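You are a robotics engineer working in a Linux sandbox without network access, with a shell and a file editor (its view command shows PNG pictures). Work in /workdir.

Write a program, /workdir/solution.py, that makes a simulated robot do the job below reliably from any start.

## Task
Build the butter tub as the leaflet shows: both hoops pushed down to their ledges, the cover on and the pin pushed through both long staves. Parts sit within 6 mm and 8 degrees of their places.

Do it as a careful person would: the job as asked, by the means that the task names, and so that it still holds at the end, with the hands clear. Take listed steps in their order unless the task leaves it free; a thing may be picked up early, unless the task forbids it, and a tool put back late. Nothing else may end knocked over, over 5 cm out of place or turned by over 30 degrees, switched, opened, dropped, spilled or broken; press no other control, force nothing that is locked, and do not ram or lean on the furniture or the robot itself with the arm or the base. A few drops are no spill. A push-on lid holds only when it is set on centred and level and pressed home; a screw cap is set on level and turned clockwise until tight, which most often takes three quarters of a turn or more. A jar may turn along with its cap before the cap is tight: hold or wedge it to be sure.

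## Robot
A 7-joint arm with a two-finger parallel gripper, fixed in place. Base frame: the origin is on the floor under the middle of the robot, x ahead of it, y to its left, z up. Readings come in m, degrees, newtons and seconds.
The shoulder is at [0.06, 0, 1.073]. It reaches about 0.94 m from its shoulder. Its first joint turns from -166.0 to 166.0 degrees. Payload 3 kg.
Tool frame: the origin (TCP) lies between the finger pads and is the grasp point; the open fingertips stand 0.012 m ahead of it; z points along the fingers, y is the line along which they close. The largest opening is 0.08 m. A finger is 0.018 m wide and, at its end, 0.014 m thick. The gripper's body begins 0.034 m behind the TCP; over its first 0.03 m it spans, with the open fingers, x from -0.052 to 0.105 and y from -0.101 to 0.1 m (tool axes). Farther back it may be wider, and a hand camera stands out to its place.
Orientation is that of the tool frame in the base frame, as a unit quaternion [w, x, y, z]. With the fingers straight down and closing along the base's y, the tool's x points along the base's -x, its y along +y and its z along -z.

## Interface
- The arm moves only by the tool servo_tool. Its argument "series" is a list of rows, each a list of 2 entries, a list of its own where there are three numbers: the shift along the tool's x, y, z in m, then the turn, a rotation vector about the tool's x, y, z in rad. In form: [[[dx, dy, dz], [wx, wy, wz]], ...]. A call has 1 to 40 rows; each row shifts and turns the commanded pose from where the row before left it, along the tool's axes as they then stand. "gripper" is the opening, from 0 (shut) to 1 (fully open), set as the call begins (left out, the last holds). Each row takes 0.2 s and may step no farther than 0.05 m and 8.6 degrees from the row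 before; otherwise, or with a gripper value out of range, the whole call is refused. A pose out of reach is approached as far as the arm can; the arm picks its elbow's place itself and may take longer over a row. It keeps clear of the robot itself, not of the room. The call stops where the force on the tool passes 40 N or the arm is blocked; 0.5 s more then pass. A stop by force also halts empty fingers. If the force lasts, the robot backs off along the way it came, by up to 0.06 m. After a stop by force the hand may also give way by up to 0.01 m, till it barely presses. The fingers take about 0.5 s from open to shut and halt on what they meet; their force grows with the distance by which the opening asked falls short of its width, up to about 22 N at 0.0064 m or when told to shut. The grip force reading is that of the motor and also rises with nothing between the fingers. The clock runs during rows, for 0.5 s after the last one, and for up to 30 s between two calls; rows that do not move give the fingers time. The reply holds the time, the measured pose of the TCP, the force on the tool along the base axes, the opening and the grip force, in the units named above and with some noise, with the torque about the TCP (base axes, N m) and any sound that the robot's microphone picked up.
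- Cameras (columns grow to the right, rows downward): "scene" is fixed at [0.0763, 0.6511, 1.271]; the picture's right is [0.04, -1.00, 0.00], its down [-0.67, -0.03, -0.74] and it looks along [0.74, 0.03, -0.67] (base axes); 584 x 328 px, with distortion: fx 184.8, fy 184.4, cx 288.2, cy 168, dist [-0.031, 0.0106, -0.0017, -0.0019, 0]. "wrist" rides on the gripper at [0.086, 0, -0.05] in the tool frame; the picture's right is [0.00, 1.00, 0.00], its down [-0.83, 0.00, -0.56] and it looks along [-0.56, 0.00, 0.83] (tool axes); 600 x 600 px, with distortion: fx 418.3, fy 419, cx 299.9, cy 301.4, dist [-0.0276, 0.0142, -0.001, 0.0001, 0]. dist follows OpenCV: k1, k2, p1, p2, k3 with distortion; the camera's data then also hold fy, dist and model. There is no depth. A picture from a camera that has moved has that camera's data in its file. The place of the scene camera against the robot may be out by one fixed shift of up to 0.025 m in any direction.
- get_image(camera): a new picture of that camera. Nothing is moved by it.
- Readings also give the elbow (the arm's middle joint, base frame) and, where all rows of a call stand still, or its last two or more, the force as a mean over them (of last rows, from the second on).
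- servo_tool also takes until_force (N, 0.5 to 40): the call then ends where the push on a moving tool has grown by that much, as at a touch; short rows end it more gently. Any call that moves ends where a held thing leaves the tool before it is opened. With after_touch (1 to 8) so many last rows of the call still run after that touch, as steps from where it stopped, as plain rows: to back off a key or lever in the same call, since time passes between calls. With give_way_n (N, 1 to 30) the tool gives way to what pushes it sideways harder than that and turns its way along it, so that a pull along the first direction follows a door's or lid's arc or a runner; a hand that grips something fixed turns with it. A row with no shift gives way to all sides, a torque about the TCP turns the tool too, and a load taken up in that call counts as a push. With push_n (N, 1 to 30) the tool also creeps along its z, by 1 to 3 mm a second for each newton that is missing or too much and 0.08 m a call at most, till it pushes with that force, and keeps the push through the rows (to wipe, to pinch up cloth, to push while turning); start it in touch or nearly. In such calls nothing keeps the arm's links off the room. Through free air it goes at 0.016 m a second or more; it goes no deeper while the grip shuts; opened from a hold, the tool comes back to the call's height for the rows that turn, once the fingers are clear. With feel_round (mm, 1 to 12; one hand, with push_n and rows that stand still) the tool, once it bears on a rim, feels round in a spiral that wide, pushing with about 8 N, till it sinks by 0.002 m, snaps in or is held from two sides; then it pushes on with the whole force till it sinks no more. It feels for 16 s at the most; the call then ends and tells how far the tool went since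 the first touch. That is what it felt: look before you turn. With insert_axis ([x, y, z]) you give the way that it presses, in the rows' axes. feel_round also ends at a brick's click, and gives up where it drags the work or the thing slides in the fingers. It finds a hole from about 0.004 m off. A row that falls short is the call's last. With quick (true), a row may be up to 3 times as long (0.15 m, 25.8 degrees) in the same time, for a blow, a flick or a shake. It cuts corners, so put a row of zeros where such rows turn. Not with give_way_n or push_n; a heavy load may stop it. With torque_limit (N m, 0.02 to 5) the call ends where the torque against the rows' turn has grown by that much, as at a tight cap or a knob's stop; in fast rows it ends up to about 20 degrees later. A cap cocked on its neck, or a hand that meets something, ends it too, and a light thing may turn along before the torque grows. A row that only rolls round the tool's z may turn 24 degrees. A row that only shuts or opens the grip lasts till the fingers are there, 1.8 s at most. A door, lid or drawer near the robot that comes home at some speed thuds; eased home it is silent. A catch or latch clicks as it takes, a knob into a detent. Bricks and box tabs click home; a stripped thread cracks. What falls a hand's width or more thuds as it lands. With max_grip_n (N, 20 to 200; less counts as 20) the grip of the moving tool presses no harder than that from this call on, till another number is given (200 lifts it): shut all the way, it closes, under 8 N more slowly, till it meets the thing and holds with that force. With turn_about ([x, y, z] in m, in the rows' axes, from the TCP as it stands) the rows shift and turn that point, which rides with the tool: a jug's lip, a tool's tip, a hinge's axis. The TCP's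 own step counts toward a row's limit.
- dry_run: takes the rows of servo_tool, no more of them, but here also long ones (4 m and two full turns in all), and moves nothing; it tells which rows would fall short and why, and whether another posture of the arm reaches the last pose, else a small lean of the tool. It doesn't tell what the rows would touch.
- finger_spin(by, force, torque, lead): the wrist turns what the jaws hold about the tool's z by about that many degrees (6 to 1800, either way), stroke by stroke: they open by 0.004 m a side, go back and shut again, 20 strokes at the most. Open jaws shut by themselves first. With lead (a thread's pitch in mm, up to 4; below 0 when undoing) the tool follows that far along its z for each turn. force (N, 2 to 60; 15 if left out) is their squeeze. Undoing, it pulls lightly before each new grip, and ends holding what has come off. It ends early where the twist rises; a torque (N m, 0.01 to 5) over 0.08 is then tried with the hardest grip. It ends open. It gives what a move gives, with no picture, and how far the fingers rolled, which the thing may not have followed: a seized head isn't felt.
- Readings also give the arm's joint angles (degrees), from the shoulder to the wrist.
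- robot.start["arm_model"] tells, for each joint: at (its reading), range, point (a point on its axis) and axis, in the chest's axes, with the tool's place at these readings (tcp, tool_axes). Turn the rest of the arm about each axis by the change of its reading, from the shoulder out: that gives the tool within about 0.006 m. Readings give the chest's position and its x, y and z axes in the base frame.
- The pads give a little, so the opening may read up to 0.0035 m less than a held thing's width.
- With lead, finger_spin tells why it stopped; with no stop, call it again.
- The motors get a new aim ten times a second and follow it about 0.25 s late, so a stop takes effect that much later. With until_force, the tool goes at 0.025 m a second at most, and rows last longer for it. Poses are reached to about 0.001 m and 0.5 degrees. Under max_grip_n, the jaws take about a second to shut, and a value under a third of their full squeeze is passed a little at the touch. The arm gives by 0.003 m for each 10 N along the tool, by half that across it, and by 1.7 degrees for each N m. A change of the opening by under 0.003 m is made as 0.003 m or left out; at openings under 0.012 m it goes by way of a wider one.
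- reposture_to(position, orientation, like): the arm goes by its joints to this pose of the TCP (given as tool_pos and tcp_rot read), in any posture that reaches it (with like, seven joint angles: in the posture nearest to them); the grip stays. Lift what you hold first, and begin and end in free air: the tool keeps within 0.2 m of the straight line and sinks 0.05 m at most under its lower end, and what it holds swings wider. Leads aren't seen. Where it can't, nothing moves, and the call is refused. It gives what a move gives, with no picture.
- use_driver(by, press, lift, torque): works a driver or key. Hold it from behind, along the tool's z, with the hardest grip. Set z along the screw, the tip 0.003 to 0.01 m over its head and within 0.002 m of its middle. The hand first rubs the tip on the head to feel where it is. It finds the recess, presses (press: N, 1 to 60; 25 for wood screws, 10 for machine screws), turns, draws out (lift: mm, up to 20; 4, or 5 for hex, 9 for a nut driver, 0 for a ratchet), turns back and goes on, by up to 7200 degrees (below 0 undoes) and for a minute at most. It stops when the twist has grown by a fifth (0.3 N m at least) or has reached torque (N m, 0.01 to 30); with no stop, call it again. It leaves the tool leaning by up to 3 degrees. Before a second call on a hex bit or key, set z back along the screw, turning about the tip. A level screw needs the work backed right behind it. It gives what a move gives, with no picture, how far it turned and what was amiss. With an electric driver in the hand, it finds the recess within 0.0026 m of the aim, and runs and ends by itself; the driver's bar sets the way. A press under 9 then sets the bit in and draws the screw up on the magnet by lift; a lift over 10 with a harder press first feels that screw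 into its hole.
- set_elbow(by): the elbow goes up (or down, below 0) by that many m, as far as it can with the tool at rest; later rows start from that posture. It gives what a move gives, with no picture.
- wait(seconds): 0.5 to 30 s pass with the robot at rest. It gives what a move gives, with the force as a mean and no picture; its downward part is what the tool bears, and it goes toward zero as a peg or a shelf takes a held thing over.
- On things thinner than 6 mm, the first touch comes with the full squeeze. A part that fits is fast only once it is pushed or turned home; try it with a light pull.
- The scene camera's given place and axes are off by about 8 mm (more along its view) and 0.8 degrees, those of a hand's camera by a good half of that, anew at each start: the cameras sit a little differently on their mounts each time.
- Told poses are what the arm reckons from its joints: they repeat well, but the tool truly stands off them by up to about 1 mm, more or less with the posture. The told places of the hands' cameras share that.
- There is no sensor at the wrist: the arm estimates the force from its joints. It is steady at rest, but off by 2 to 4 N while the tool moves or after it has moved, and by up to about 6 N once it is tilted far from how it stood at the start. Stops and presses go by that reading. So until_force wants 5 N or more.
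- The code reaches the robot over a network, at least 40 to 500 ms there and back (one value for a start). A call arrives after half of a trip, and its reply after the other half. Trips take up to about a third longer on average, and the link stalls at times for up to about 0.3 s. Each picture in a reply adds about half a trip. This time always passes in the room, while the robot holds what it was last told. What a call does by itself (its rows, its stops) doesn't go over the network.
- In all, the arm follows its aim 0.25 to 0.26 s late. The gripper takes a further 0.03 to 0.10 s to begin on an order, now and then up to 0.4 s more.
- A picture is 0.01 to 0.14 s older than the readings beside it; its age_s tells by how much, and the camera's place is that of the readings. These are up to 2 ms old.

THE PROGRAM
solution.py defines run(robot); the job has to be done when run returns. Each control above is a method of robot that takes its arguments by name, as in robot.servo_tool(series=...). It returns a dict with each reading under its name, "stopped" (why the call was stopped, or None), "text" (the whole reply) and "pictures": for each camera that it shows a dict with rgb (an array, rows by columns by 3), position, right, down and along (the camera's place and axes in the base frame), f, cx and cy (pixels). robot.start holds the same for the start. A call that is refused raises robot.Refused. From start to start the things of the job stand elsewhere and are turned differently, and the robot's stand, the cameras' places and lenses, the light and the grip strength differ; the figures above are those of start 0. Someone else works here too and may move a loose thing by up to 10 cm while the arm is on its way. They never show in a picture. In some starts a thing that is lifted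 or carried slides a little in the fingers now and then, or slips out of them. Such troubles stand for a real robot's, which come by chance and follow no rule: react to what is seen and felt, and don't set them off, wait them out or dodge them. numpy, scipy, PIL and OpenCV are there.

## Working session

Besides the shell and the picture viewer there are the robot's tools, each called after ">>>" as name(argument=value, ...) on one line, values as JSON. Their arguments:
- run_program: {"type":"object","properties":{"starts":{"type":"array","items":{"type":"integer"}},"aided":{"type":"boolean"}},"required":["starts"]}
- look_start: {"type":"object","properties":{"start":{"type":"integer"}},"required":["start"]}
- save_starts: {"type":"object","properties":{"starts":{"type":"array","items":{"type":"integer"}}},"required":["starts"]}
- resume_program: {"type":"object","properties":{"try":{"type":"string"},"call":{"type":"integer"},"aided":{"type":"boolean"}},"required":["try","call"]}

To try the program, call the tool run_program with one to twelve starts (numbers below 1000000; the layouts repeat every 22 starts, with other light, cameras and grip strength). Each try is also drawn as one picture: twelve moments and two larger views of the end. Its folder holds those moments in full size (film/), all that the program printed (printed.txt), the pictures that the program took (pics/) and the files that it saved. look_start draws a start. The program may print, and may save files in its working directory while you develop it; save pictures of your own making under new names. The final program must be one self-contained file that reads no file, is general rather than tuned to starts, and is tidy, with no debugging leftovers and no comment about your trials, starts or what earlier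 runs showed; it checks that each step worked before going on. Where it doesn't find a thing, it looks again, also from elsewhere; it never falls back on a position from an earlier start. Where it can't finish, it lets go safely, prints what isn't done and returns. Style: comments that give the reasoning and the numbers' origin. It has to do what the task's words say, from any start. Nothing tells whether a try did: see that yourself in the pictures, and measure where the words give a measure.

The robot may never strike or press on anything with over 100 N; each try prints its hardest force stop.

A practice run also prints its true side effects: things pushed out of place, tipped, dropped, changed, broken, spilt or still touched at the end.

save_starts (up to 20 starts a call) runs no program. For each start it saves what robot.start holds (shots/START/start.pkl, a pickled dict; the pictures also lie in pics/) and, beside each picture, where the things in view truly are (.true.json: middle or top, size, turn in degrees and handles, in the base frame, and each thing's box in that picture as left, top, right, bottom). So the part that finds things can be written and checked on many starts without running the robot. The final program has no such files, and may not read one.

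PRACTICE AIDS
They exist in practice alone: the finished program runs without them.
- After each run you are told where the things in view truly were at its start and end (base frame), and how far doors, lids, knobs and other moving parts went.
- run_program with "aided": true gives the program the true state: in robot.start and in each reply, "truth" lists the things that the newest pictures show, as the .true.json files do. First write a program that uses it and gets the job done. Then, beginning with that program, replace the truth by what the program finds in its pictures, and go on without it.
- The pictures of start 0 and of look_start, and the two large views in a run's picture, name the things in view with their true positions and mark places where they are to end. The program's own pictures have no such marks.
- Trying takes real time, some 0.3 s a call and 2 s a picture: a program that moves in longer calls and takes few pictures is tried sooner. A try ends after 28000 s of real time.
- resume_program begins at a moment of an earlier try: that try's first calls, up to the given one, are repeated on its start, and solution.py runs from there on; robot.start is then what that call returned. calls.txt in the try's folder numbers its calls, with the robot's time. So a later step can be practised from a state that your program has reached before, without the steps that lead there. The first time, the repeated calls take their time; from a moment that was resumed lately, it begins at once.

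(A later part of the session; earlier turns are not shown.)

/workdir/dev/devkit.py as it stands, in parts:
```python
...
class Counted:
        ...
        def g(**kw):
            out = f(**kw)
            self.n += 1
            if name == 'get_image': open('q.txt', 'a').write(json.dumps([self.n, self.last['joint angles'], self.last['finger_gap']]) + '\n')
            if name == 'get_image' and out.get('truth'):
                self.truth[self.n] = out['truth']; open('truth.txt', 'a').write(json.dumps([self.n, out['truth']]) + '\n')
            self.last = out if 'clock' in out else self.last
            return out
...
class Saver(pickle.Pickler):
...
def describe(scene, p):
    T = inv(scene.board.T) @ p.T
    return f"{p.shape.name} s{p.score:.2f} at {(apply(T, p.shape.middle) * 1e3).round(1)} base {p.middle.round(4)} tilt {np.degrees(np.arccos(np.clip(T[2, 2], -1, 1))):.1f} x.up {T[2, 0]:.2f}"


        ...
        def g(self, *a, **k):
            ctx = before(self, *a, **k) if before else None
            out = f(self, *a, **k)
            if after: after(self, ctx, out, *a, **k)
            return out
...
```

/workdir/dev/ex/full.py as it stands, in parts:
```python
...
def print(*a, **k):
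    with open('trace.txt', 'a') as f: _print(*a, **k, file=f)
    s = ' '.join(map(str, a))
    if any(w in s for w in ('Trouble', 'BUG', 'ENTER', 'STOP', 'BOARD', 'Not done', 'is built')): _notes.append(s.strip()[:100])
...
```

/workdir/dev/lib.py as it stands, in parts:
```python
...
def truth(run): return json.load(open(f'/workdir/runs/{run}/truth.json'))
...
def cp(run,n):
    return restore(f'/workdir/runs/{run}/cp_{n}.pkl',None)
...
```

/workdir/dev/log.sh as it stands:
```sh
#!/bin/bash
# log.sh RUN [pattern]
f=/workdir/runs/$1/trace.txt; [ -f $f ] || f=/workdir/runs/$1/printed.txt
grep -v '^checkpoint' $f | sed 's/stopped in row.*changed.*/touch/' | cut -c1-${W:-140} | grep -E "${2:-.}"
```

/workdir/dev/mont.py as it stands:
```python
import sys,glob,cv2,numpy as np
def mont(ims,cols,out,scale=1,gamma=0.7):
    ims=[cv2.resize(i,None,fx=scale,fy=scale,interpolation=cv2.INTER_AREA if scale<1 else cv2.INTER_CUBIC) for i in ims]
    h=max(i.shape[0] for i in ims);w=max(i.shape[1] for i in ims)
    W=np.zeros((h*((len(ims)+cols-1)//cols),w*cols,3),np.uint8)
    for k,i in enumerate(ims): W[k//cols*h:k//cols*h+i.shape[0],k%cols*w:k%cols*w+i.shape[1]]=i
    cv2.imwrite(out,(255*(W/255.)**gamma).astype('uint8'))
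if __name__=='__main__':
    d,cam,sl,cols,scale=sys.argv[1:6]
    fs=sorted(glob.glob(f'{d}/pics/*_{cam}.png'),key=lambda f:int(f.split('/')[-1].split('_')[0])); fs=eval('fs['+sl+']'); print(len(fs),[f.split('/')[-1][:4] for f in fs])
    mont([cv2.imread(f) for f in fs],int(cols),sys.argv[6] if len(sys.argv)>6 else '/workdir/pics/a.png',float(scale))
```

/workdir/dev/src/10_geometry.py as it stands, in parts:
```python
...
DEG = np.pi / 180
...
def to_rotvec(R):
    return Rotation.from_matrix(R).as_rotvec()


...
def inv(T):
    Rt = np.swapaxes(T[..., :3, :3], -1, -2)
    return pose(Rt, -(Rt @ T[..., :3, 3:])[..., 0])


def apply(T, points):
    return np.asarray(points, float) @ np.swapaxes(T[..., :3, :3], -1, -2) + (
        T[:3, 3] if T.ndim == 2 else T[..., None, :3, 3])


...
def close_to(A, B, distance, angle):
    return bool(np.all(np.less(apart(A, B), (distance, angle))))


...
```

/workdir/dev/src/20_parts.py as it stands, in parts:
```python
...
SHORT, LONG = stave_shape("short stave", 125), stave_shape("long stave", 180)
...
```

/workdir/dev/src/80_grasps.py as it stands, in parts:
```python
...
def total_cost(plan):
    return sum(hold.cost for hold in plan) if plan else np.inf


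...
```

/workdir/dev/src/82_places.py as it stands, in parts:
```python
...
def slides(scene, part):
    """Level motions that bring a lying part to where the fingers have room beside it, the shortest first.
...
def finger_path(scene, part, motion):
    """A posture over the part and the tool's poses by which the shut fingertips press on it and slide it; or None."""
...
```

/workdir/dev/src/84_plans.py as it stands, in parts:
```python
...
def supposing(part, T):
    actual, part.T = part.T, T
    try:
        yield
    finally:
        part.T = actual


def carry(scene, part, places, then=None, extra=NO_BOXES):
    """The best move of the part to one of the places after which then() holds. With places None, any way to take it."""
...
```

```bash
cd /workdir/dev; W=190 ./log.sh 035_start0 'MOVE (light|dark|cover|pin)|SEARCH|Trouble' ; python - <<'EOF'
import json
last={}
for l in open('/workdir/runs/035_start0/truth.txt'):
    n,T=json.loads(l)
    for x in T:
        if 'hoop' in x['name']:
            c=x['centre']
            if x['name'] not in last or max(abs(a-b) for a,b in zip(c,last[x['name']]))>0.003: print(n,x['name'],c,x['tilt']); last[x['name']]=c
EOF
cat src/50_finding.py
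```

```text
[95 t129 c37] SEARCH 27 missing {} strays 0 UNSEEN [('address label', [709.0, 81.0, 65.0], 0), ('pasta box', [700.0, -59.0, 20.0], 0), ('wrapped cheese', [679.0, -154.0, 10.0], 0)] UNTRUE []
[638 t1066 c74] MOVE light hoop (175,25,9) up [ 0.   -0.01  1.  ] -> None (190,-150,8) c2.6
[667 t1111 c76] MOVE light hoop (190,-150,9) up [0. 0. 1.] -> None (190,-50,8) c2.6
[690 t1152 c79] MOVE light hoop (190,-49,9) up [-0.  0.  1.] -> None (190,-150,8) c2.6
[792 t1327 c85] MOVE light hoop (191,-150,9) up [-0.   -0.01  1.  ] -> light hoop (-1,-0,133) c0.3
[804 t1347 c85] Trouble: the light hoop seems to have moved
[804 t1347 c85] MOVE light hoop (191,-150,9) up [ 0.   -0.01  1.  ] -> light hoop (-1,-0,133) c0.3
[810 t1356 c85] Trouble: seen closely, the light hoop cannot be taken as planned
[810 t1356 c86] MOVE dark hoop (392,-163,9) up [ 0. -0.  1.] -> None (190,50,9) c3.0
[835 t1397 c87] MOVE dark hoop (190,51,9) up [-0. -0.  1.] -> None (365,-150,8) c3.2
[864 t1439 c88] MOVE dark hoop (365,-150,10) up [-0.01  0.    1.  ] -> None (190,50,9) c3.0
[960 t1576 c92] Trouble: no light hoop can be taken
[1029 t1666 c96] Trouble: no light hoop can be taken
[1106 t1765 c100] Trouble: no light hoop can be taken
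[1179 t1866 c103] Trouble: no light hoop can be taken
[1252 t1964 c107] Trouble: no light hoop can be taken
2 light hoop [0.735, 0.149, 0.738] 0
2 dark hoop [0.756, -0.138, 0.738] 0
659 light hoop [0.735, 0.148, 0.798] 0
664 light hoop [0.623, 0.014, 0.789] 0
670 light hoop [0.623, 0.014, 0.738] 0
684 light hoop [0.625, 0.013, 0.799] 0
687 light hoop [0.694, 0.085, 0.788] 0
693 light hoop [0.694, 0.085, 0.738] 0
707 light hoop [0.695, 0.084, 0.798] 1
710 light hoop [0.623, 0.014, 0.789] 0
717 light hoop [0.623, 0.013, 0.738] 0
804 light hoop [0.703, 0.019, 0.738] 0
828 dark hoop [0.756, -0.137, 0.798] 0
832 dark hoop [0.764, 0.156, 0.788] 0
839 dark hoop [0.764, 0.156, 0.738] 0
857 dark hoop [0.765, 0.156, 0.798] 0
861 dark hoop [0.747, -0.11, 0.788] 0
867 dark hoop [0.746, -0.11, 0.747] 7
881 dark hoop [0.75, -0.117, 0.806] 6
885 dark hoop [0.764, 0.155, 0.789] 0
891 dark hoop [0.764, 0.155, 0.738] 0
# ------------------------------------------------------------------ finding the parts


def level_grid(middle, half, cell, z):
    ticks = np.arange(-half, half, cell)
    x, y = np.meshgrid(ticks + middle[0], ticks + middle[1])
    return np.dstack([x, y, np.full_like(x, z)]).astype(np.float32)


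def peaks(image, count, apart_cells=9):
    """The highest local maxima as (row, column) pairs."""
    rows, columns = np.nonzero(image >= cv2.dilate(image, np.ones((apart_cells, apart_cells))))
    order = np.argsort(-image[rows, columns])[:count]
    return list(zip(rows[order], columns[order]))


def spot_tub(view):
    """The best match in one picture of the bottom's pale floor within its dark groove, at any distance."""
    ticks = np.arange(-18, 19) * 4.0
    r, a = np.hypot(ticks, ticks[:, None]), np.arctan2(ticks[:, None], ticks)
    sector = np.floor(a / (np.pi / 3)) % 6
    light = np.log(view.colour[..., 0] + 5)
    found = []
    for depth in 0.2 * 1.06 ** np.arange(23):
        ahead = view.eye + depth * view.T[:3, 2] / max(-view.T[2, 2], 0.5)
        grid = level_grid(ahead, 1.1 * depth, 4 * MM, view.eye[2] - depth)
        flat = view.sample(view.pixels(grid), light)
        steps = []
        for k in range(6):
            floor, groove = (sector == k) & (r < 50) & (r > 30), (sector == k) & (r > 57) & (r < 65)
            steps.append(cv2.filter2D(flat, -1, floor / floor.sum() - groove / groove.sum()))
        # The weakest sector is left out: a stave may hide it.
        contrast = np.sort(steps, 0)[1:4].mean(0) * view.shows(grid)
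        found += [(contrast[cell], grid[cell]) for cell in peaks(contrast, 2)]
    found.sort(key=lambda f: -f[0])
    floors = [rate(fit(Part(FLOOR, pose(rot(2, yaw), place - 26 * MM * UP)), [view], reaches=(10, 8, 5, 3, 2),
                       stiffness=LEVEL / 25), [view]) for _, place in found[:5] for yaw in (0, 12 * DEG, 24 * DEG)]
    best = max(floors, key=lambda floor: floor.gain)
    tub = fit(Part(BOTTOM, best.T), [view], reaches=(2, 2), stiffness=LEVEL / 25)
    tub.score = best.score
    return tub


def nearest_turn(T, like, period):
    """A symmetric part's pose, turned about its z by whole periods to lie nearest to another."""
    angle = heading(T[:3, :3].T @ like[:3, 0])
    return T @ pose(rot(2, np.round(angle / period) * period))


def lay(shape, top, views, middle, half, heights, yaws, count, without=NO_BOXES, cell=2.5 * MM):
    """Likely poses of a level part: its edges at the height top are correlated with the pictures' edges."""
    on_top = (np.abs(shape.points[:, 2] - top) < MM) & (np.abs(shape.along[:, 2]) < 0.1)
    found = []
    for z in heights:
        grid = level_grid(middle, half, cell, z + top)
        field = np.zeros((2,) + grid.shape[:2], np.float32)
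        looks = np.ones(grid.shape[:2], np.float32)
        for view in views:
            edges = view.broad_edges(without)
            for k in range(4):
                value, shown = view.evidence(grid, level_dir(k * np.pi / 4), edges)
                field[k % 2] += value if k < 2 else -value
            looks += shown
        field /= looks
        for yaw in yaws:
            xy = np.round(shape.points[on_top] @ rot(2, yaw).T / cell).astype(int)[:, :2]
            reach = np.abs(xy).max()
            angle = 2 * (heading(shape.along[on_top]) + yaw)
            match = 0
            for plane, wave in zip(field, (np.cos(angle), np.sin(angle))):
                kernel = np.zeros((2 * reach + 1,) * 2, np.float32)
                np.add.at(kernel, (xy[:, 1] + reach, xy[:, 0] + reach), wave)
                match = match + cv2.filter2D(plane, -1, kernel, borderType=cv2.BORDER_CONSTANT)
            found += [(match[c], pose(rot(2, yaw), grid[c] - top * UP)) for c in peaks(match, count)]
    found.sort(key=lambda f: -f[0])
    parts = []
    for _, T in found:
        near = [p for p in parts if apart(T, p.T)[0] < 0.04]
        if len(parts) < count and len(near) < 3 and not any(close_to(T, p.T, 0.012, 20 * DEG) for p in near):
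            parts.append(Part(shape, T))
    return parts


def showing(views, point, most=10):
    """The views that have the point in the picture, the nearest first."""
    return sorted((v for v in views if v.shows(point)), key=lambda v: norm(v.eye - point))[:most]


def space_lines(views, floor, ceiling):
    """Straight edges in space (n, 2, 3): segments paired across two views and borne out by the others."""
    f = np.linspace(0.08, 0.92, 7)[:, None]
    rays = [view.rays(view.segments) for view in views]
    planes = [unit(np.cross(r[:, 0], r[:, 1])) for r in rays]
    lines, merits = [np.zeros((0, 2, 3))], [np.zeros(0)]
    for a, view in enumerate(views):
        others = sorted((b for b, v in enumerate(views) if norm(v.eye - view.eye) > 0.03),
                        key=lambda b: norm(views[b].eye - view.eye))[:7]
        source, ends = [np.zeros(0, int)], [np.zeros((0, 2, 3))]
        for b in others[:5]:
            slant = rays[a] @ planes[b].T
            depth = planes[b] @ (views[b].eye - view.eye) / np.where(np.abs(slant) < 1e-9, 1e-9, slant)
            z = view.eye[2] + depth * rays[a][..., 2:]
            i, j = np.nonzero(((z > floor) & (z < ceiling) & (depth > 0.08)).all(1)
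                              & (np.abs(planes[a] @ planes[b].T) < np.cos(7 * DEG)))
            P = view.eye + depth[i, :, j, None] * rays[a][i]
            start, way = views[b].segments[j, 0], views[b].segments[j, 1] - views[b].segments[j, 0]
            s = dot(views[b].pixels(P) - start[:, None], way[:, None]) / dot(way, way)[:, None]
            shared = np.minimum(s[:, 1], 1) - np.maximum(s[:, 0], 0)
            keep = shared > 0.4 * np.maximum(1, s[:, 1] - s[:, 0])
            source.append(i[keep])
            ends.append(P[keep])
        source, ends = np.concatenate(source), np.concatenate(ends)
        way = ends[:, 1:] - ends[:, :1]
        points = ends[:, :1] + f * way
        found = np.zeros(len(ends))
        looks = np.zeros(len(ends))
        for b in others:
            value, shown = views[b].evidence(points, way)
            found += np.clip(value, 0, 1).mean(1) ** 2
            looks += shown.mean(1)
        # One of the views is the pair's own, so it proves nothing.
        merit = (found - 0.8) / np.maximum(looks - 1, min(2, len(views) - 2))
        order = np.argsort(-merit)
        best = order[np.unique(source[order], return_index=True)[1]]
        best = best[merit[best] > 0.3]
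        lines.append(ends[best])
        merits.append(merit[best])
    return merged(np.concatenate(lines), np.concatenate(merits))


def merged(lines, merits):
    """Drop lines that lie along a better one; gives the rest, and how many stand behind each."""
    length = norm(lines[:, 1] - lines[:, 0], axis=1)
    left, kept, votes = np.ones(len(lines), bool), [], []
    for k in np.argsort(-merits * np.sqrt(length)):
        if left[k]:
            offset = lines - lines[k].mean(0)
            s = offset @ unit(lines[k, 1] - lines[k, 0])
            same = left & ((dot(offset, offset) - s * s < (2.5 * MM) ** 2) & (np.abs(s) < length[k] / 2 + 0.012)).all(1)
            left &= ~same
            kept.append(k)
            votes.append(same.sum())
    return lines[kept], np.array(votes, int)


def rough_scores(shape, poses, fields):
    """A quick score for many poses: the mean evidence at a few of the edge points that face the cameras."""
    i = shape.sparse
    normals, offsets = shape.normals[i], dot(shape.normals[i], shape.points[i, None])
    out = []
    for T in np.array_split(poses.astype(np.float32), len(poses) // 1500 + 1):
        turn = np.swapaxes(T[:, :3, :3], 1, 2)
        points, along = np.float32(shape.points[i]) @ turn + T[:, None, :3, 3], np.float32(shape.along[i]) @ turn
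        found = total = 0
        for view, field in fields:
            eye = dot(turn, (view.eye - T[:, :3, 3])[:, None])
            facing = (eye @ normals[:, 0].T > offsets[:, 0]) | (eye @ normals[:, 1].T > offsets[:, 1])
            value, shown = view.evidence(points, along, field)
            found += np.minimum(value, 1) * facing
            total += facing * (0.25 + 0.75 * shown)
        # A guess that merely runs along one strong line must not pass for a part: its weakest region counts double.
        shares = found @ shape.regions / (total @ shape.regions + 1)
        out.append(0.6 * shares.mean(1) + 0.4 * shares.min(1))
    return np.concatenate(out)


def poses_along(shape, line, floor):
    """Poses that lay one of the shape's straight edges along a line in space, in all turns about it."""
    length = norm(line[1] - line[0])
    along = unit(line[1] - line[0])
    frame = pose(axes(along, UP if abs(along[2]) < 0.9 else (1, 0, 0)), line.mean(0))
    poses = [np.zeros((0, 4, 4))]
    for start, end, turns in shape.anchors:
        spare = norm(end - start) - length
        if -8 * MM < spare < max(1.2 * length, 0.015):
            rolls = frame @ pose(rot(2, np.arange(turns) * 2 * np.pi / turns))
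            for sign in (1, -1):
                for slide in (0,) if spare < 7 * MM else (-spare / 2, spare / 2):
                    own = pose(axes(sign * (end - start), (1, 0.01, 0)), (start + end) / 2 + slide * unit(end - start))
                    poses.append(rolls @ inv(own))
    poses = np.concatenate(poses)
    low = apply(poses, shape.points[shape.sparse])[..., 2].min(1) - floor
    return poses[(low > -7 * MM) & (low < 0.05)]


def climb(shape, poses, merit, sizes=(2.5, 2.5, 1.5, 1.5, 1)):
    """Improve rough poses by small steps (sizes, in mm) along and about each of their own axes."""
    scores = merit(poses)
    for size in sizes:
        steps = np.concatenate([np.eye(6), -np.eye(6)]) * size * MM * [1, 1, 1, 18, 18, 50]
        moves = np.array([nudged(np.eye(4), shape.middle, step) for step in steps])
        trial = merit((poses[:, None] @ moves).reshape(-1, 4, 4)).reshape(-1, 12)
        # Try all the helpful steps at once as well.
        ahead, back = trial[:, :6], trial[:, 6:]
        helps = np.sign(ahead - back) * (np.maximum(ahead, back) > scores[:, None])
        R = from_rotvec(helps @ steps[:6, 3:])
        joint = poses @ pose(R, shape.middle - R @ shape.middle + helps @ steps[:6, :3])
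        options = np.concatenate([poses[:, None] @ moves, joint[:, None], poses[:, None]], 1)
        trial = np.c_[trial, merit(joint), scores]
        poses, scores = options[np.arange(len(poses)), trial.argmax(1)], trial.max(1)
    return poses, scores


def upright_edges(fields, grid, count=25):
    """Places on a level grid above which the pictures show an upright edge.

    A standing stave is seen end on from above, so its sides seldom give long segments.
    """
    found = looks = 0
    for height in np.linspace(0.03, 0.12, 6):
        for view, field in fields.items():
            value, shown = view.evidence(grid + np.float32(height * UP), UP, field)
            found, looks = found + np.minimum(value, 1), looks + shown
    return [grid[cell] for cell in peaks(np.float32(found / (looks + 12)), count, 7)]


def poses_standing(shape, foot, heights):
    """Poses of a stave that stands with one of its sides at this place."""
    turns = pose(rot(2, np.arange(36) * 10 * DEG))
    return np.concatenate([pose(p=(*foot[:2], z)) @ turns @ pose(p=(-4 * MM, side * 0.019, 0))
                           for z in heights for side in (-1, 1)])


def rough_guesses(shape, seeds, fields):
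    """Parts with rough scores, from the best few poses of each seed (an array of poses)."""
    groups = {}
    for poses in filter(len, seeds):
        near = showing(fields, apply(poses, shape.middle[None])[:, 0].mean(0), 7)
        if len(near) > 1:
            scores = rough_scores(shape, poses, [(view, fields[view]) for view in near[:5]])
            groups.setdefault(frozenset(near), []).append(poses[np.argsort(-scores)[:4]])
    guesses = []
    for near, poses in groups.items():
        merit = partial(rough_scores, shape, fields=[(view, fields[view]) for view in near])
        guesses += [Part(shape, T, score) for T, score in zip(*climb(shape, np.concatenate(poses), merit))]
    return guesses


HALF_TURNS = (np.eye(3), rot(0, np.pi), rot(2, np.pi), rot(1, np.pi))


def turned_staves(shape, middle):
    """The four ways in which a stave may fill the same slab; middle is the pose of the slab's middle."""
    return [Part(shape, middle @ pose(R) @ pose(p=(-4.5 * MM, 0, -shape.height / 2))) for R in HALF_TURNS]


def slab(stave):
    return stave.T @ pose(p=(4.5 * MM, 0, stave.shape.height / 2))


def best_turn(stave, views, cover):
    """Fit all four ways of lying. The best one comes back, with its lead over the next as a share."""
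    rivals = [rate(fit(p, views, cover, (4, 3, 2, 2)), views, cover) for p in turned_staves(stave.shape, slab(stave))]
    rivals.sort(key=lambda p: -p.gain)
    rivals[0].lead = (rivals[0].gain - rivals[1].gain) / max(rivals[0].gain, 100)
    return rivals[0]


def clash(part, others, depth=2.5 * MM):
    """Whether the part would reach into one of the others."""
    fixed = solid(others)
    return len(fixed) > 0 and gaps(placed(part.T, part.shape.core), fixed).min() < -depth


def find_board(tub, views):
    """The board lies under the tub, square with one of the floor's ten flats, unless the tub was moved."""
    turns = np.arange(10) * 36 * DEG
    for guess in (lambda: [Part(BOARD, tub.T @ pose(rot(2, turn))) for turn in turns],
                  lambda: lay(BOARD, RACK_HEIGHT * MM, views, tub.middle, 0.5, [tub.T[2, 3]], np.arange(180) * 2 * DEG, 12)):
        boards = [rate(fit(board, views, reaches=(5, 4, 3, 2, 2), stiffness=LEVEL), views) for board in guess()]
        board = max(boards, key=lambda b: b.gain)
        if board.score > 0.35:
            return board
    return None


def slid_poses(part, views, reach, turn, count=8):
    """Likely poses of a part that may have been slid and turned by up to so much."""
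    shifts = level_grid((0, 0), reach, reach / 40, 0)
    fields = [(view, view.broad_edges(), seen(part, view)[::4]) for view in views]
    found = []
    for T in part.T @ pose(rot(2, np.linspace(-turn, turn, 17))):
        merit = sum(view.evidence(shifts[:, :, None] + np.float32(apply(T, part.shape.points[i])),
                                  part.shape.along[i] @ T[:3, :3].T, field)[0].sum(2) for view, field, i in fields)
        found += [(merit[cell], shifted(T, shifts[cell])) for cell in peaks(np.float32(merit), 2)]
    return [T for _, T in sorted(found, key=lambda f: -f[0])[:count]]


def unexplained(lines, parts, within=3 * MM):
    """Which lines do not run along or within one of the parts."""
    if not len(lines) or not parts:
        return np.ones(len(lines), bool)
    points = lines[:, :1] + np.linspace(0.1, 0.9, 5)[:, None] * (lines[:, 1:] - lines[:, :1])
    return (point_gaps(points.reshape(-1, 3), boxes_of(parts)).min(1).reshape(-1, 5) > within).mean(1) > 0.3


def find_staves(lines, views, known, floor, grid, wanted):
    """Up to so many staves that the known parts leave unexplained; those found first may hide the later ones."""
    staves = []
    lines = lines[(norm(lines[:, 1] - lines[:, 0], axis=1) > 0.022) & (lines[..., 2].max(1) > floor + 3 * MM)]
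    tried = []
    for attempt in range(4):
        lines = lines[unexplained(lines, known + staves, 2.5 * MM)]
        taken = grown(boxes_of(small(known + staves)), 1.5 * MM)
        fields = {view: view.broad_edges(taken) for view in views}
        feet = upright_edges(fields, grid) if attempt else []
        guesses = []
        for shape in (SHORT, LONG):
            seeds = [poses_along(shape, line, floor) for line in lines]
            seeds += [poses_standing(shape, foot, (floor, floor + BOARD_THICKNESS)) for foot in feet]
            guesses += rough_guesses(shape, seeds, fields)
        count, misses = len(staves), 0
        for guess in sorted(guesses, key=lambda g: -g.score):
            if guess.score < 0.15 or misses >= (25 if attempt else 3) or len(staves) >= wanted:
                break
            if clash(guess, known + staves) or any(same_slab(guess, p, 6 * MM, 15 * DEG) for p in tried):
                continue
            start, stave = Part(guess.shape, guess.T), settle(guess, views, known + staves)
            if stave:
                staves.append(stave)
            else:
                misses += 1
                tried += [start] * (attempt > 0)
        if len(staves) >= wanted or (attempt and len(staves) == count):
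            break
    return staves


def busy_share(stave, views, cover):
    """The share of the stave's broad faces on which the views show edges; a true stave's faces are plain."""
    y, z = np.meshgrid((-9, -3, 3, 9), [h for h in np.r_[14:46:6, 63:90:6, 106:146:6] if h * MM < stave.shape.height - 0.01])
    busy = []
    for view in views:
        facing = unit(apply(inv(stave.T), view.eye) - stave.shape.middle)[0]
        if abs(facing) > 0.55:
            x = (facing > 0) * np.where(z < 53, 14, np.where(z < 96, 11, 8))
            points = apply(stave.T, np.c_[x.ravel(), y.ravel(), z.ravel()] * MM)
            u = view.pixels(points[view.shows(points) & ~hidden(view.eye, points, cover)])
            busy += list(view.lookup(view.gradient[0], u) > 3.5 * view.grain)
    return np.mean(busy) if len(busy) >= 20 else 0.0


def find_leaflet(lines, board):
    """The leaflet's stand as a part with one box: its page is the sloping plane that holds the most line length."""
    floor = board.T[2, 3] - BOARD_THICKNESS
    lines = lines[(apply(inv(board.T), lines.mean(1))[:, 1] > 0.12) & (lines[..., 2].mean(1) > floor + 0.015)]
    length = norm(lines[:, 1] - lines[:, 0], axis=1)
    best, most = None, 0.5
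    for yaw in np.arange(-40, 41, 1.0) * DEG:
        for slope in np.arange(14, 47, 2.0) * DEG:
            R = board.T[:3, :3] @ rot(2, yaw) @ rot(0, -slope)
            depth = lines @ R[:, 1]
            on = np.abs(depth[:, 0] - depth[:, 1]) < 4 * MM
            near = np.abs(depth[on, 0] - depth[on, :1]) < 3 * MM
            if on.any() and (near @ length[on]).max() > most:
                most = (near @ length[on]).max()
                best = R, lines[on][near[(near @ length[on]).argmax()]].reshape(-1, 3) @ R
    if best is None:
        return None
    R, on = best
    # An A3 page, 420 by 297 mm: what has not been seen of its width may lie on either side.
    left, right = on[:, 0].min() / MM, on[:, 0].max() / MM
    depth = np.median(on[:, 1])
    foot = (floor - R[2, 1] * depth) / R[2, 2] / MM
    page = box((min(left, right - 420) - 8, max(right, left + 420) + 8), (depth / MM - 5, depth / MM + 150), (foot - 20, foot + 310))
    return Part(Shape("leaflet", [outline(rectangle((0, 10), (0, 10)), 0)], [page], [page]), pose(R))


def settle(guess, views, others):
    """The stave that a guess comes to, of whichever kind and way of lying fits best; None if the fit is poor."""
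    near = showing(views, guess.middle, 7)
    if len(near) < 2:
        return None
    cover = near_boxes(guess, near, solid(others))
    if rate(fit(guess, near, cover, (4, 3, 2)), near, cover).score < 0.35:
        return None
    stave = best_turn(guess, near, cover)
    # The other kind shares one end with it.
    kind = LONG if stave.shape is SHORT else SHORT
    for end in (0, stave.shape.height - kind.height):
        other = rate(fit(Part(kind, stave.T @ pose(p=(0, 0, end))), near, cover, (3, 2)), near, cover)
        if other.gain > 0.6 * stave.gain:
            stave = max(stave, best_turn(other, near, cover), key=lambda p: p.gain)
    sure = stave.score > 0.48 and stave.lead > 0.1 and busy_share(stave, near, cover) < 2 * stave.score - 0.78
    return stave if sure and not clash(stave, others, 1.5 * MM) else None


def same_slab(a, b, distance, angle):
    A, B = slab(a), slab(b)
    return (a.shape is b.shape and norm(A[:3, 3] - B[:3, 3]) < distance
            and np.abs(dot(A[:3, :3].T, B[:3, :3].T)).min() > np.cos(angle))


def solid(parts):
    """The boxes within the parts: what lies behind them is hidden for certain."""
    return np.concatenate([NO_BOXES] + [placed(p.T, p.shape.core) for p in parts])


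def small(parts):
    """The parts whose images may be blanked out in a search: all but the board and the leaflet, which lie behind others."""
    return [p for p in parts if p.shape.size < 0.15]


def best_of(guesses, views, others, reaches=(7, 5, 3, 2, 2)):
    """Fit the guesses; the best one that is well borne out and takes no other part's room, or None."""
    found = []
    for guess in guesses:
        near = showing(views, guess.middle, 6)
        if len(near) > 1 and not clash(guess, others, 6 * MM):
            cover = near_boxes(guess, near, solid(others))
            if rate(fit(guess, near, cover, reaches), near, cover).score > 0.4 and not clash(guess, others):
                found.append(guess)
    return max(found, key=lambda p: p.score, default=None)


def find_flat(shape, views, others, middle, half, floor):
    """A hoop or the cover, lying on the table, on the board, or across the board's edge."""
    yaws = np.arange(18) * 10 * DEG if shape is COVER else [0]
    taken = grown(boxes_of(small(others)), 1.5 * MM)
    guesses = lay(shape, 17 * MM, views, middle, half, floor + np.array([1, 10, 18]) * MM, yaws, 9, taken)
    found = best_of([Part(shape, guess.T) for guess in guesses], views, others)
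    # Across the board's edge, or tipped onto its rim, the part leans by up to 12 degrees. One rim may
    # also be taken for the other, so the likeliest places are tried at more heights and leans.
    tips = [nudged(np.eye(4), shape.middle, np.r_[0, 0, 0, 9 * DEG * level_dir(k * np.pi / 3)]) for k in range(6)]
    for guess in ([found] if found else []) + guesses[:4]:
        if found and found.score > 0.6:
            break
        level = pose(axes(UP, guess.T[:3, 0]), np.r_[guess.middle[:2], floor + BOARD_THICKNESS])
        trials = [shifted(level, z * MM * UP) for z in (-10, -4, 0, 6)] + [shifted(level, -2 * MM * UP) @ tip for tip in tips]
        found = max(filter(None, [found, best_of([Part(shape, T) for T in trials], views, others)]),
                    key=lambda p: p.score, default=None)
    return found


def dull_rods(views, middle, half, z, without, cell=2.5 * MM):
    """Poses of a level pin at this height along the dullest narrow strips, with the head at either end."""
    grid = level_grid(middle, half, cell, z)
    found = looks = 0
    for view in views:
        pixels = view.pixels(grid)
        shown = view.lookup(view.uncovered(view.free.copy(), without), pixels) * np.float32(norm(view.eye - grid, axis=2) ** -3)
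        found, looks = found + view.sample(pixels, view.dullness) * shown, looks + shown
    flat = np.where(looks > 0, found / np.maximum(looks, 1e-6), np.nan).astype(np.float32)
    best, yaws = np.zeros(flat.shape, np.float32), np.zeros(flat.shape)
    for yaw in np.arange(60) * 3 * DEG:
        step = np.round(level_dir(yaw + np.pi / 2)[1::-1] * 0.012 / cell).astype(int)
        ridge = np.minimum(flat - np.roll(flat, step, (0, 1)), flat - np.roll(flat, -step, (0, 1)))
        xy = np.round(np.linspace(-0.08, 0.08, 64)[:, None] * level_dir(yaw)[:2] / cell).astype(int)
        kernel = np.zeros((2 * np.abs(xy).max() + 1,) * 2, np.float32)
        np.add.at(kernel, tuple((xy[:, ::-1] + np.abs(xy).max()).T), 1)
        match = cv2.filter2D(np.tanh(np.nan_to_num(ridge) / 0.5), -1, kernel, borderType=cv2.BORDER_CONSTANT)
        best, yaws = np.maximum(best, match), np.where(match > best, yaw, yaws)
    return [pose(axes(side * level_dir(yaws[cell]), -UP), grid[cell]) @ pose(p=-PIN.middle)
            for cell in peaks(best, 8, 21) for side in (-1, 1)]


def settle_pin(T, views, cover):
    """The pin that a guess comes to; the guess is also tried slid along its length and tipped."""
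    merit = partial(pin_scores, views=views, cover=cover)
    poses = pose(axes(T[:3, 2], (1e-3, 0, -1)), T[:3, 3]) @ np.array([
        nudged(np.eye(4), PIN.middle, np.array([0, 0, slide * MM, 0, tip * DEG, 0]))
        for slide in range(-36, 37, 4) for tip in (0, -7, 7, -16, 16)])
    poses, scores = climb(PIN, poses[np.argsort(-merit(poses))[:2]], merit, (3, 3, 2, 2, 1, 1))
    return rate(fit(Part(PIN, poses[scores.argmax()]), views, cover, (3, 2, 2)), views, cover)


def find_pins(views, others, middle, half, floor):
    """What may be the pin, on the table, on the board, on its rests or leaning on something; the likeliest first."""
    pins = []
    for z in (7, 17, 27, 40):
        for T in dull_rods(views, middle, half, floor + z * MM, boxes_of(small(others))):
            guess = Part(PIN, T)
            near = showing(views, guess.middle, 6)
            if len(near) > 1:
                pins.append(settle_pin(T, near, near_boxes(guess, near, solid(others))))
    return sorted((p for p in pins if p.score > 0.36 and p.middle[2] > floor and not clash(p, others)), key=lambda p: -p.score)
```

```bash
cd /workdir/dev; cat src/40_vision.py
```

```text
# ------------------------------------------------------------------ pictures, and fitting outlines to them


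class Calibration:
    """How far the hand camera truly sits from its told place, in its own axes, and the joints from their readings."""

    def __init__(self):
        self.mount, self.joints = np.eye(4), np.zeros(7)

    def arm_error(self, q):
        """The motion from the tool's told pose to its true one."""
        return tool_pose(q + self.joints) @ inv(tool_pose(q))


class View:
    """A picture with its lens distortion taken out, and the camera's pose."""

    def __init__(self, picture, calibration, q, opening=None):
        rgb = np.asarray(picture["rgb"])
        self.size = np.array(rgb.shape[1::-1])
        self.f = np.array([picture["f"], picture.get("fy", picture["f"])])
        self.centre = np.array([picture["cx"], picture["cy"]])
        K = np.array([[self.f[0], 0, self.centre[0]], [0, self.f[1], self.centre[1]], [0, 0, 1]])
        self.rgb = cv2.undistort(rgb, K, np.array(picture.get("dist", np.zeros(5)), float))
        frame = np.column_stack([picture[k] for k in ("right", "down", "along")])
        self.told = pose(Rotation.from_matrix(frame).as_matrix(), picture["position"])
        self.calibration, self.q = calibration, q
        self.mount = self.true = None
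        self.free = np.zeros(rgb.shape[:2], np.uint8)
        self.free[5:-5, 5:-5] = 1
        if opening is not None:
            self.uncovered(self.free, placed(self.T @ inv(CAMERA @ calibration.mount), grown(fingers(opening), 3 * MM)))
        # Brightness and two colour differences: wood on wood may differ in colour alone.
        mix = np.float32([[0.3, 0.55, 0.15], [1, -1, 0], [0, -1, 1]])
        self.colour = cv2.transform(cv2.GaussianBlur(self.rgb.astype(np.float32), (0, 0), 0.7), mix)

    @cached_property
    def gradient(self):
        """The colour gradient's size, and its direction as the cosine and sine of the doubled angle."""
        gx, gy = (cv2.Sobel(self.colour, -1, dx, 1 - dx, scale=1 / 8) for dx in (1, 0))
        xx, yy, xy = (cv2.GaussianBlur(dot(a, b), (0, 0), 0.6) for a, b in ((gx, gx), (gy, gy), (gx, gy)))
        size = np.hypot(xx - yy, 2 * xy) + 1e-6
        return np.sqrt(size), (xx - yy) / size, 2 * xy / size

    @cached_property
    def grain(self):
        """The gradient that noise and wood grain give; most of a picture has no edge."""
        return float(np.median(self.gradient[0][::5, ::5])) + 0.15

    @cached_property
    def edges(self):
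        """Thinned edges, smeared by a pixel, with their doubled angles: clutter sums to 0 along an outline."""
        size, c, s = self.gradient
        across = np.dstack([np.sqrt(np.abs(1 + c) / 2), np.copysign(np.sqrt(np.abs(1 - c) / 2), s)])
        grid = np.dstack(np.meshgrid(*(np.arange(n, dtype=np.float32) for n in self.size)))
        ridge = (size >= self.sample(grid + across, size)) & (size > self.sample(grid - across, size))
        strength = ridge * np.clip(size / self.grain / 2.5 - 0.5, 0, 1) * self.free
        return np.dstack([cv2.GaussianBlur(np.dstack([strength * c, strength * s]), (0, 0), 1.1) * 2.5, self.free])

    @cached_property
    def dullness(self):
        """High where the picture is dark and grey. A shadow darkens the wood but leaves its hue."""
        red, _, blue = cv2.split(np.log(cv2.GaussianBlur(self.rgb.astype(np.float32), (0, 0), 1) + 4))
        return blue - 2 * red

    def broad_edges(self, without=NO_BOXES):
        """The edges smeared more widely, for rough poses, less those that the given boxes cover."""
        free = self.uncovered(self.free.copy(), without)
        return np.dstack([cv2.GaussianBlur(self.edges[..., :2] * free[..., None], (0, 0), 1.6) * 1.55, free])

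    @cached_property
    def segments(self):
        """The straight edges of 14 pixels or more, as pairs of pixels."""
        grey = np.clip(self.colour[..., 0] * 1.6 / self.grain, 0, None)
        grey = np.where(grey < 170, grey, 170 + 85 * np.tanh((grey - 170) / 120)).astype(np.uint8)
        found = cv2.createLineSegmentDetector(cv2.LSD_REFINE_STD, 1.0).detect(grey)[0]
        ends = np.zeros((0, 2, 2)) if found is None else found.reshape(-1, 2, 2).astype(float)
        return ends[(norm(ends[:, 1] - ends[:, 0], axis=1) > 14) & (self.lookup(self.free, ends.mean(1)) > 0)]

    def evidence(self, points, along, field=None):
        """About 1 where the picture has an edge through the point in that direction, and whether it shows it."""
        lens = np.array([[self.f[0], 0, self.centre[0]], [0, self.f[1], self.centre[1]], [0, 0, 1]])
        M = (lens @ self.T[:3, :3].T).astype(np.float32)
        size = points.shape[:-1]
        x, y, w = M @ points.reshape(-1, 3).T.astype(np.float32, copy=False) - np.float32(M @ self.eye)[:, None]
        dx, dy, dw = M @ np.broadcast_to(along, points.shape).reshape(-1, 3).T.astype(np.float32, copy=False)
        w = 1 / np.maximum(w, 1e-3)
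        x, y = x * w, y * w
        dx, dy = dx - x * dw, dy - y * dw
        cell = (np.clip(y + 0.5, 0, self.size[1] - 1.0, dtype=np.float32).astype(np.int32) * int(self.size[0])
                + np.clip(x + 0.5, 0, self.size[0] - 1.0, dtype=np.float32).astype(np.int32))
        c, s, free = (self.edges if field is None else field).reshape(-1, 3).take(cell, 0).T
        xx, yy = dx * dx, dy * dy
        return ((c * (yy - xx) - 2 * s * dx * dy) / (xx + yy + 1e-6)).reshape(size), free.reshape(size)

    @property
    def T(self):
        """The camera's true pose; it is reckoned anew after each calibration."""
        if self.mount is not self.calibration.mount:
            self.mount = self.calibration.mount
            self.true = self.calibration.arm_error(self.q) @ self.told @ self.mount
        return self.true

    @property
    def eye(self):
        return self.T[:3, 3]

    def uncovered(self, mask, boxes):
        """Clear in the mask what these boxes cover."""
        for tips in corners(boxes):
            if self.local(tips)[:, 2].min() > 0.005:
                cv2.fillConvexPoly(mask, cv2.convexHull(self.pixels(tips).astype(np.int32)), 0)
        return mask

    def local(self, points):
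        T = self.T
        return (points - T[:3, 3]) @ T[:3, :3]

    def pixels(self, points):
        X = self.local(points)
        return X[..., :2] / np.maximum(X[..., 2:], 1e-3) * self.f + self.centre

    def rays(self, pixels):
        flat = (pixels - self.centre) / self.f
        return np.concatenate([flat, np.ones_like(flat[..., :1])], -1) @ self.T[:3, :3].T

    def lookup(self, image, pixels):
        """The image's values at the nearest pixels; beyond the picture, those at its border."""
        u = np.clip(pixels + 0.5, 0, self.size - 1).astype(int)
        return image[u[..., 1], u[..., 0]]

    def shows(self, points):
        return self.lookup(self.free, self.pixels(points)) > 0

    def sample(self, pixels, image=None):
        """Interpolated values on a grid of pixels (rows, columns, 2)."""
        return cv2.remap(self.colour if image is None else image, pixels.astype(np.float32), None,
                         cv2.INTER_LINEAR, borderMode=cv2.BORDER_REPLICATE)


def seen(part, view, cover=NO_BOXES):
    """The indices of the part's edge points that the view should show."""
    shape, eye = part.shape, apply(inv(part.T), view.eye)
    facing = dot(shape.normals, (eye - shape.points)[:, None]) > 0
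    i = np.flatnonzero((facing[:, 0] != facing[:, 1]) | (facing[:, 0] & shape.crease))
    i = i[view.shows(apply(part.T, shape.points[i]))]
    i = i[~hidden(eye, shape.points[i], shape.core)]
    return i[~hidden(view.eye, apply(part.T, shape.points[i]), cover)]


def search(view, points, along, reach):
    """Look across each edge point for an edge within reach pixels.

    Gives the normal, how far along it the edge lies, how clear it is (0 to 1) and the pixels per m of edge.
    """
    u = view.pixels(points)
    t = (view.pixels(points + 0.1 * MM * along) - u) / (0.1 * MM)
    scale = norm(t, axis=1) + 1e-9
    t = t / scale[:, None]
    n = t[:, ::-1] * [-1, 1]
    s = np.arange(-reach - 1, reach + 1.01, 0.5)
    line = (u[:, None] + s[:, None] * n[:, None]).astype(np.float32)
    profile = sum(view.sample(line + np.float32(k * t[:, None])) for k in (-2, 0, 2))
    step = profile[:, 2:] - profile[:, :-2]
    step = np.sqrt(dot(step, step)) / (3 * view.grain)
    s, middle = s[2:-2], step[:, 1:-1]
    merit = ((middle > step[:, 2:]) & (middle >= step[:, :-2])) * np.log1p(middle ** 2 / 4) * np.exp(-1.4 * (s / reach) ** 2)
    rows, k = np.arange(len(u)), merit.argmax(1)
    before, peak, after = (step[rows, k + d] for d in range(3))
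    offset = s[k] + 0.25 * (before - after) / np.minimum(before - 2 * peak + after, -1e-6)
    clear = np.clip(peak / 2.5 - 0.5, 0, 1) * (merit[rows, k] > 0)
    return n, np.where(clear > 0, offset, 0), clear, scale


def pull(view, points, n):
    """How many pixels each point's image moves along n for each m that the point moves, in the base frame."""
    X = view.local(points)
    g = n * view.f / X[:, 2:]
    return np.c_[g, -dot(g, X[:, :2]) / X[:, 2]] @ view.T[:3, :3].T


def nudged(T, about, step):
    """A pose shifted by step[:3] and turned by step[3:] about a point."""
    R = from_rotvec(step[3:])
    return pose(R, about - R @ about + step[:3]) @ T


def robust_step(J, offset, weight, stiffness, spread):
    """Least squares for J step = offset, in which edges that miss by more than spread pixels count less."""
    step, H = np.zeros(J.shape[1]), np.diag(stiffness)
    for widen in (2, 1.4, 1, 1):
        w = weight / (1 + ((J @ step - offset) / (widen * spread)) ** 2) ** 2
        H = (J.T * w) @ J + np.diag(stiffness)
        step = np.linalg.solve(H, (J.T * w) @ offset)
    return step, H


# Weak springs that keep a fit from drifting where the pictures say nothing: 1 pixel for 2 mm or 2 degrees.
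LOOSE = 1 / np.array([2 * MM] * 3 + [2 * DEG] * 3) ** 2
LEVEL = LOOSE * [1, 1, 1, 1e8, 1e8, 1]
STANDING = LOOSE * [1, 1, 1e8, 1, 1, 1]
SLIDING = LOOSE * [1, 1, 1e8, 1e8, 1e8, 1]


def matches(part, view, cover, reach):
    i = seen(part, view, cover)
    if not len(i):
        return None
    points = apply(part.T, part.shape.points[i])
    n, offset, clear, scale = search(view, points, part.shape.along[i] @ part.T[:3, :3].T, reach)
    return i, points, n, offset, clear, scale * part.shape.length[i]


def near_boxes(part, views, boxes):
    """Those of the boxes that could stand between the part and one of the views."""
    if not len(boxes):
        return boxes
    way = np.concatenate([np.linspace(part.middle, view.eye, 8) for view in views])
    return boxes[point_gaps(way, boxes).min(0) < part.shape.size + 0.03]


def fit(part, views, cover=NO_BOXES, reaches=(5, 3, 2, 2), stiffness=LOOSE):
    """Move the part till its edges lie on those of the pictures."""
    for reach in reaches:
        rows, middle = [], part.middle
        for view in views:
            found = matches(part, view, cover, reach)
            if found:
                _, points, n, offset, clear, pixels = found
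                g = pull(view, points, n)
                rows.append(np.c_[g, np.cross(points - middle, g), offset, clear * np.minimum(pixels / 6, 1.5)])
        if rows:
            rows = np.concatenate(rows)
            step, _ = robust_step(rows[:, :6], rows[:, 6], rows[:, 7], stiffness, max(0.7, reach / 3))
            part.T = nudged(part.T, middle, step)
    return part


def pin_scores(poses, views, cover):
    """How much duller than its surroundings the pin would be at these poses, from 0 to 1.

    Both sides of the shaft, both sides of the head and the ends are scored apart, so that no mere line passes.
    """
    heights = np.r_[np.linspace(14, 136, 8), 150, 158, 166]
    radii = np.where(heights < 145, 5, 9.9)
    # Pairs of points within and without the outline, as height and distance from the axis.
    pairs = np.array([[(z, side * (r - 2.2)), (z, side * (r + 3.5))] for side in (-1, 1) for z, r in zip(heights, radii)]
                     + [[(4, 0), (-5, 0)], [(168, 0), (179, 0)], [(149, 8), (138, 9.5)], [(149, -8), (138, -9.5)]]) * MM
    regions = np.repeat(np.eye(5), (8, 3, 8, 3, 4), 0)
    along = poses[:, None, None, :3, 2]
    spine = poses[:, None, None, :3, 3] + pairs[..., :1] * along
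    found = total = 0
    for view in views:
        points = spine + pairs[..., 1:] * unit(np.cross(along, view.eye - spine))
        tones = view.sample(view.pixels(points).reshape(len(poses), -1, 2), view.dullness)
        shown = view.shows(points).all(2) & ~hidden(view.eye, points[:, :, 0].reshape(-1, 3), cover).reshape(len(poses), -1)
        found, total = found + np.tanh((tones[:, ::2] - tones[:, 1::2]) / 0.5) * shown, total + shown + 0.1
    shares = found @ regions / (total @ regions)
    return 0.5 * shares.mean(1) + 0.5 * shares.min(1)


def rate(part, views, cover=NO_BOXES):
    """Set the part's score, the share of its visible edges that the pictures bear out, and its gain.

    Shown is the length of those edges. The gain is the length of edge found less half the length missed, in pixels. It serves to
    compare rival poses, so edges that run together in a picture count once.
    """
    found = total = 0.0
    for view in views:
        match = matches(part, view, cover, 2)
        if match:
            _, points, n, offset, clear, pixels = match
            u = view.pixels(points).astype(np.float32)
            n, half = n.astype(np.float32), pixels.astype(np.float32) / 2
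            t = n[:, ::-1] * np.float32([-1, 1])
            across, along = (np.abs(d @ u.T - dot(d, u)[:, None]) for d in (n, t))
            overlap = np.clip(half + half[:, None] - along, 0, 2 * np.minimum(half, half[:, None]))
            crowd = (overlap * np.clip(2 - across / 1.2, 0, 1) * (np.abs(n @ n.T) > 0.9)).sum(1)
            weight = pixels * pixels / np.maximum(crowd, 1e-6)
            found += (weight * clear * np.exp(-0.5 * (offset / 0.6) ** 2)).sum()
            total += weight.sum()
    if part.shape is PIN:       # its own shadow may blur its edges, so its tone counts too
        found = max(found, 0.6 * (found + total * pin_scores(part.T[None], views, cover)[0]))
    part.score, part.gain, part.shown = found / (total + 30), found - 0.5 * (total - found), total
    return part


def likeliest_fit(fits, before):
    """Of two fits that are about as good, the one nearer to the part's pose before is the likelier."""
    def merit(part):
        moved = norm(part.middle - apply(before, part.shape.middle))
        return part.gain - 0.02 * part.shown * min(moved / (2 * MM), 2)

    return max(fits, key=merit, default=None)


def calibrate(calibration, parts, sightings):
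    """Fit the errors of the camera's mount and of the joints along with the poses of level parts seen from many sides.

    A sighting is the part's index, a view, and the part as fitted to that view alone.
    """
    marks = []
    for k, view, own in sightings:
        found = matches(own, view, NO_BOXES, 2)
        if found:
            i, points, n, offset, clear, _ = found
            marks.append((k, view, i, n, dot(view.pixels(points), n) + offset, clear))
    # The mount is off by about 4 mm and 0.5 degrees, a joint by 0.1: that weighs as a quarter pixel at a dozen points.
    scale = 0.25 / np.repeat([4 * MM, 0.5 * DEG, 0.1 * DEG], (3, 3, 7))
    stiffness = np.r_[np.tile(LEVEL, len(parts)), LOOSE, np.full(7, LOOSE[-1])] / 100
    for spread in (20, 5, 1.5, 0.7):
        errors = np.r_[calibration.mount[:3, 3], to_rotvec(calibration.mount[:3, :3]), calibration.joints]
        rows = [np.c_[np.zeros((13, 6 * len(parts))), np.diag(scale), -scale * errors, np.full(13, 12)]]
        for k, view, i, n, mark, clear in marks:
            points = apply(parts[k].T, parts[k].shape.points[i])
            g = pull(view, points, n)
            own, (spin, pivots) = g @ view.T[:3, :3], joint_axes(view.q)
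            by_parts = np.zeros((len(g), 6 * len(parts)))
            by_parts[:, 6 * k:6 * k + 6] = np.c_[g, np.cross(points - parts[k].middle, g)]
            by_arm = -np.c_[own, np.cross(view.local(points), own), dot(np.cross(spin, points[:, None] - pivots), g[:, None])]
            rows.append(np.c_[by_parts, by_arm, mark - dot(view.pixels(points), n), clear])
        rows = np.concatenate(rows)
        step, _ = robust_step(rows[:, :-2], rows[:, -2], rows[:, -1], stiffness, spread)
        for k, part in enumerate(parts):
            part.T = nudged(part.T, part.middle, step[6 * k:6 * k + 6])
        calibration.mount = calibration.mount @ pose(from_rotvec(step[-10:-7]), step[-13:-10])
        calibration.joints = calibration.joints + step[-7:]
```

```bash
cd /workdir/dev; W=190 ./log.sh 035_start0 'MOVE|Trouble' | sed -n '14,34p'; ls ../runs/035_start7 | tr '\n' ' '; cat > t5.py <<'EOF'
from lib import *
run='035_start7'
job=cp(run,753); sc=job.scene; arm=job.arm; hand=job.hand
st=[p for p in sc.loose if p.shape is SHORT][0]
print(describe(sc,st), st.T[:3,:3], len(sc.strays))
t=time.time()
S=slides(sc,st); print(len(S))
k=0; refused=[]
for m,e,s in S:
    if any(close_to(e,T,0.02,14*DEG) for T in refused): continue
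    refused.append(e)
    with supposing(st,e): g=carry(sc,st,None)
    if g: 
        print(len(refused),(apply(inv(sc.board.T)@e,SHORT.middle)*1e3).round(),round(to_rotvec(m[:3,:3])[2]/DEG),total_cost(g.plan),finger_path(sc,st,m) is not None); k+=1
    if k>12: break
print(len(refused),time.time()-t)
EOF
python t5.py
```

```text
[511 t858 c65] MOVE short stave (-64,-102,7) up [-1.    0.08 -0.05] -> slide (-98,-85,6) cinf
[536 t899 c67] MOVE short stave (-97,-84,7) up [-0.99  0.08 -0.08] -> None (-375,-135,62) c3.4
[559 t948 c68] MOVE short stave (-375,-135,62) up [-0.  0.  1.] -> 7 (-21,-60,68) c0.5
[613 t1027 c72] MOVE short stave (6,-164,16) up [ 0.8  -0.6   0.01] -> slide (-3,-172,7) cinf
[638 t1066 c74] MOVE light hoop (175,25,9) up [ 0.   -0.01  1.  ] -> None (190,-150,8) c2.6
[667 t1111 c76] MOVE light hoop (190,-150,9) up [0. 0. 1.] -> None (190,-50,8) c2.6
[690 t1152 c79] MOVE light hoop (190,-49,9) up [-0.  0.  1.] -> None (190,-150,8) c2.6
[713 t1188 c81] MOVE short stave (3,-162,16) up [ 0.84 -0.55  0.  ] -> slide (-2,-151,7) cinf
[735 t1228 c82] MOVE short stave (4,-148,7) up [1.   0.02 0.  ] -> None (-375,5,62) c1.8
[759 t1274 c83] MOVE short stave (-374,6,63) up [0. 0. 1.] -> 8 (18,-61,68) c0.5
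[792 t1327 c85] MOVE light hoop (191,-150,9) up [-0.   -0.01  1.  ] -> light hoop (-1,-0,133) c0.3
[804 t1347 c85] Trouble: the light hoop seems to have moved
[804 t1347 c85] MOVE light hoop (191,-150,9) up [ 0.   -0.01  1.  ] -> light hoop (-1,-0,133) c0.3
[810 t1356 c85] Trouble: seen closely, the light hoop cannot be taken as planned
[810 t1356 c86] MOVE dark hoop (392,-163,9) up [ 0. -0.  1.] -> None (190,50,9) c3.0
[835 t1397 c87] MOVE dark hoop (190,51,9) up [-0. -0.  1.] -> None (365,-150,8) c3.2
[864 t1439 c88] MOVE dark hoop (365,-150,10) up [-0.01  0.    1.  ] -> None (190,50,9) c3.0
[960 t1576 c92] Trouble: no light hoop can be taken
[1029 t1666 c96] Trouble: no light hoop can be taken
[1106 t1765 c100] Trouble: no light hoop can be taken
[1179 t1866 c103] Trouble: no light hoop can be taken
calls.txt cp_1053.pkl cp_1128.pkl cp_1207.pkl cp_121.pkl cp_161.pkl cp_189.pkl cp_225.pkl cp_261.pkl cp_296.pkl cp_337.pkl cp_366.pkl cp_409.pkl cp_454.pkl cp_481.pkl cp_524.pkl cp_550.pkl cp_585.pkl cp_608.pkl cp_624.pkl cp_644.pkl cp_676.pkl cp_753.pkl cp_828.pkl cp_902.pkl cp_94.pkl cp_980.pkl film film.png pics printed.txt q.txt solution.py trace.txt truth.txt short stave s0.72 at [-238.9  143.2   -3.2] base [0.4565 0.7373 0.7263] tilt 90.2 x.up 1.00 [[-0.0242  0.7814 -0.6236]
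 [-0.0147  0.6234  0.7818]
 [ 0.9996  0.0281 -0.0036]] 1
221
95 1.1336874961853027
```

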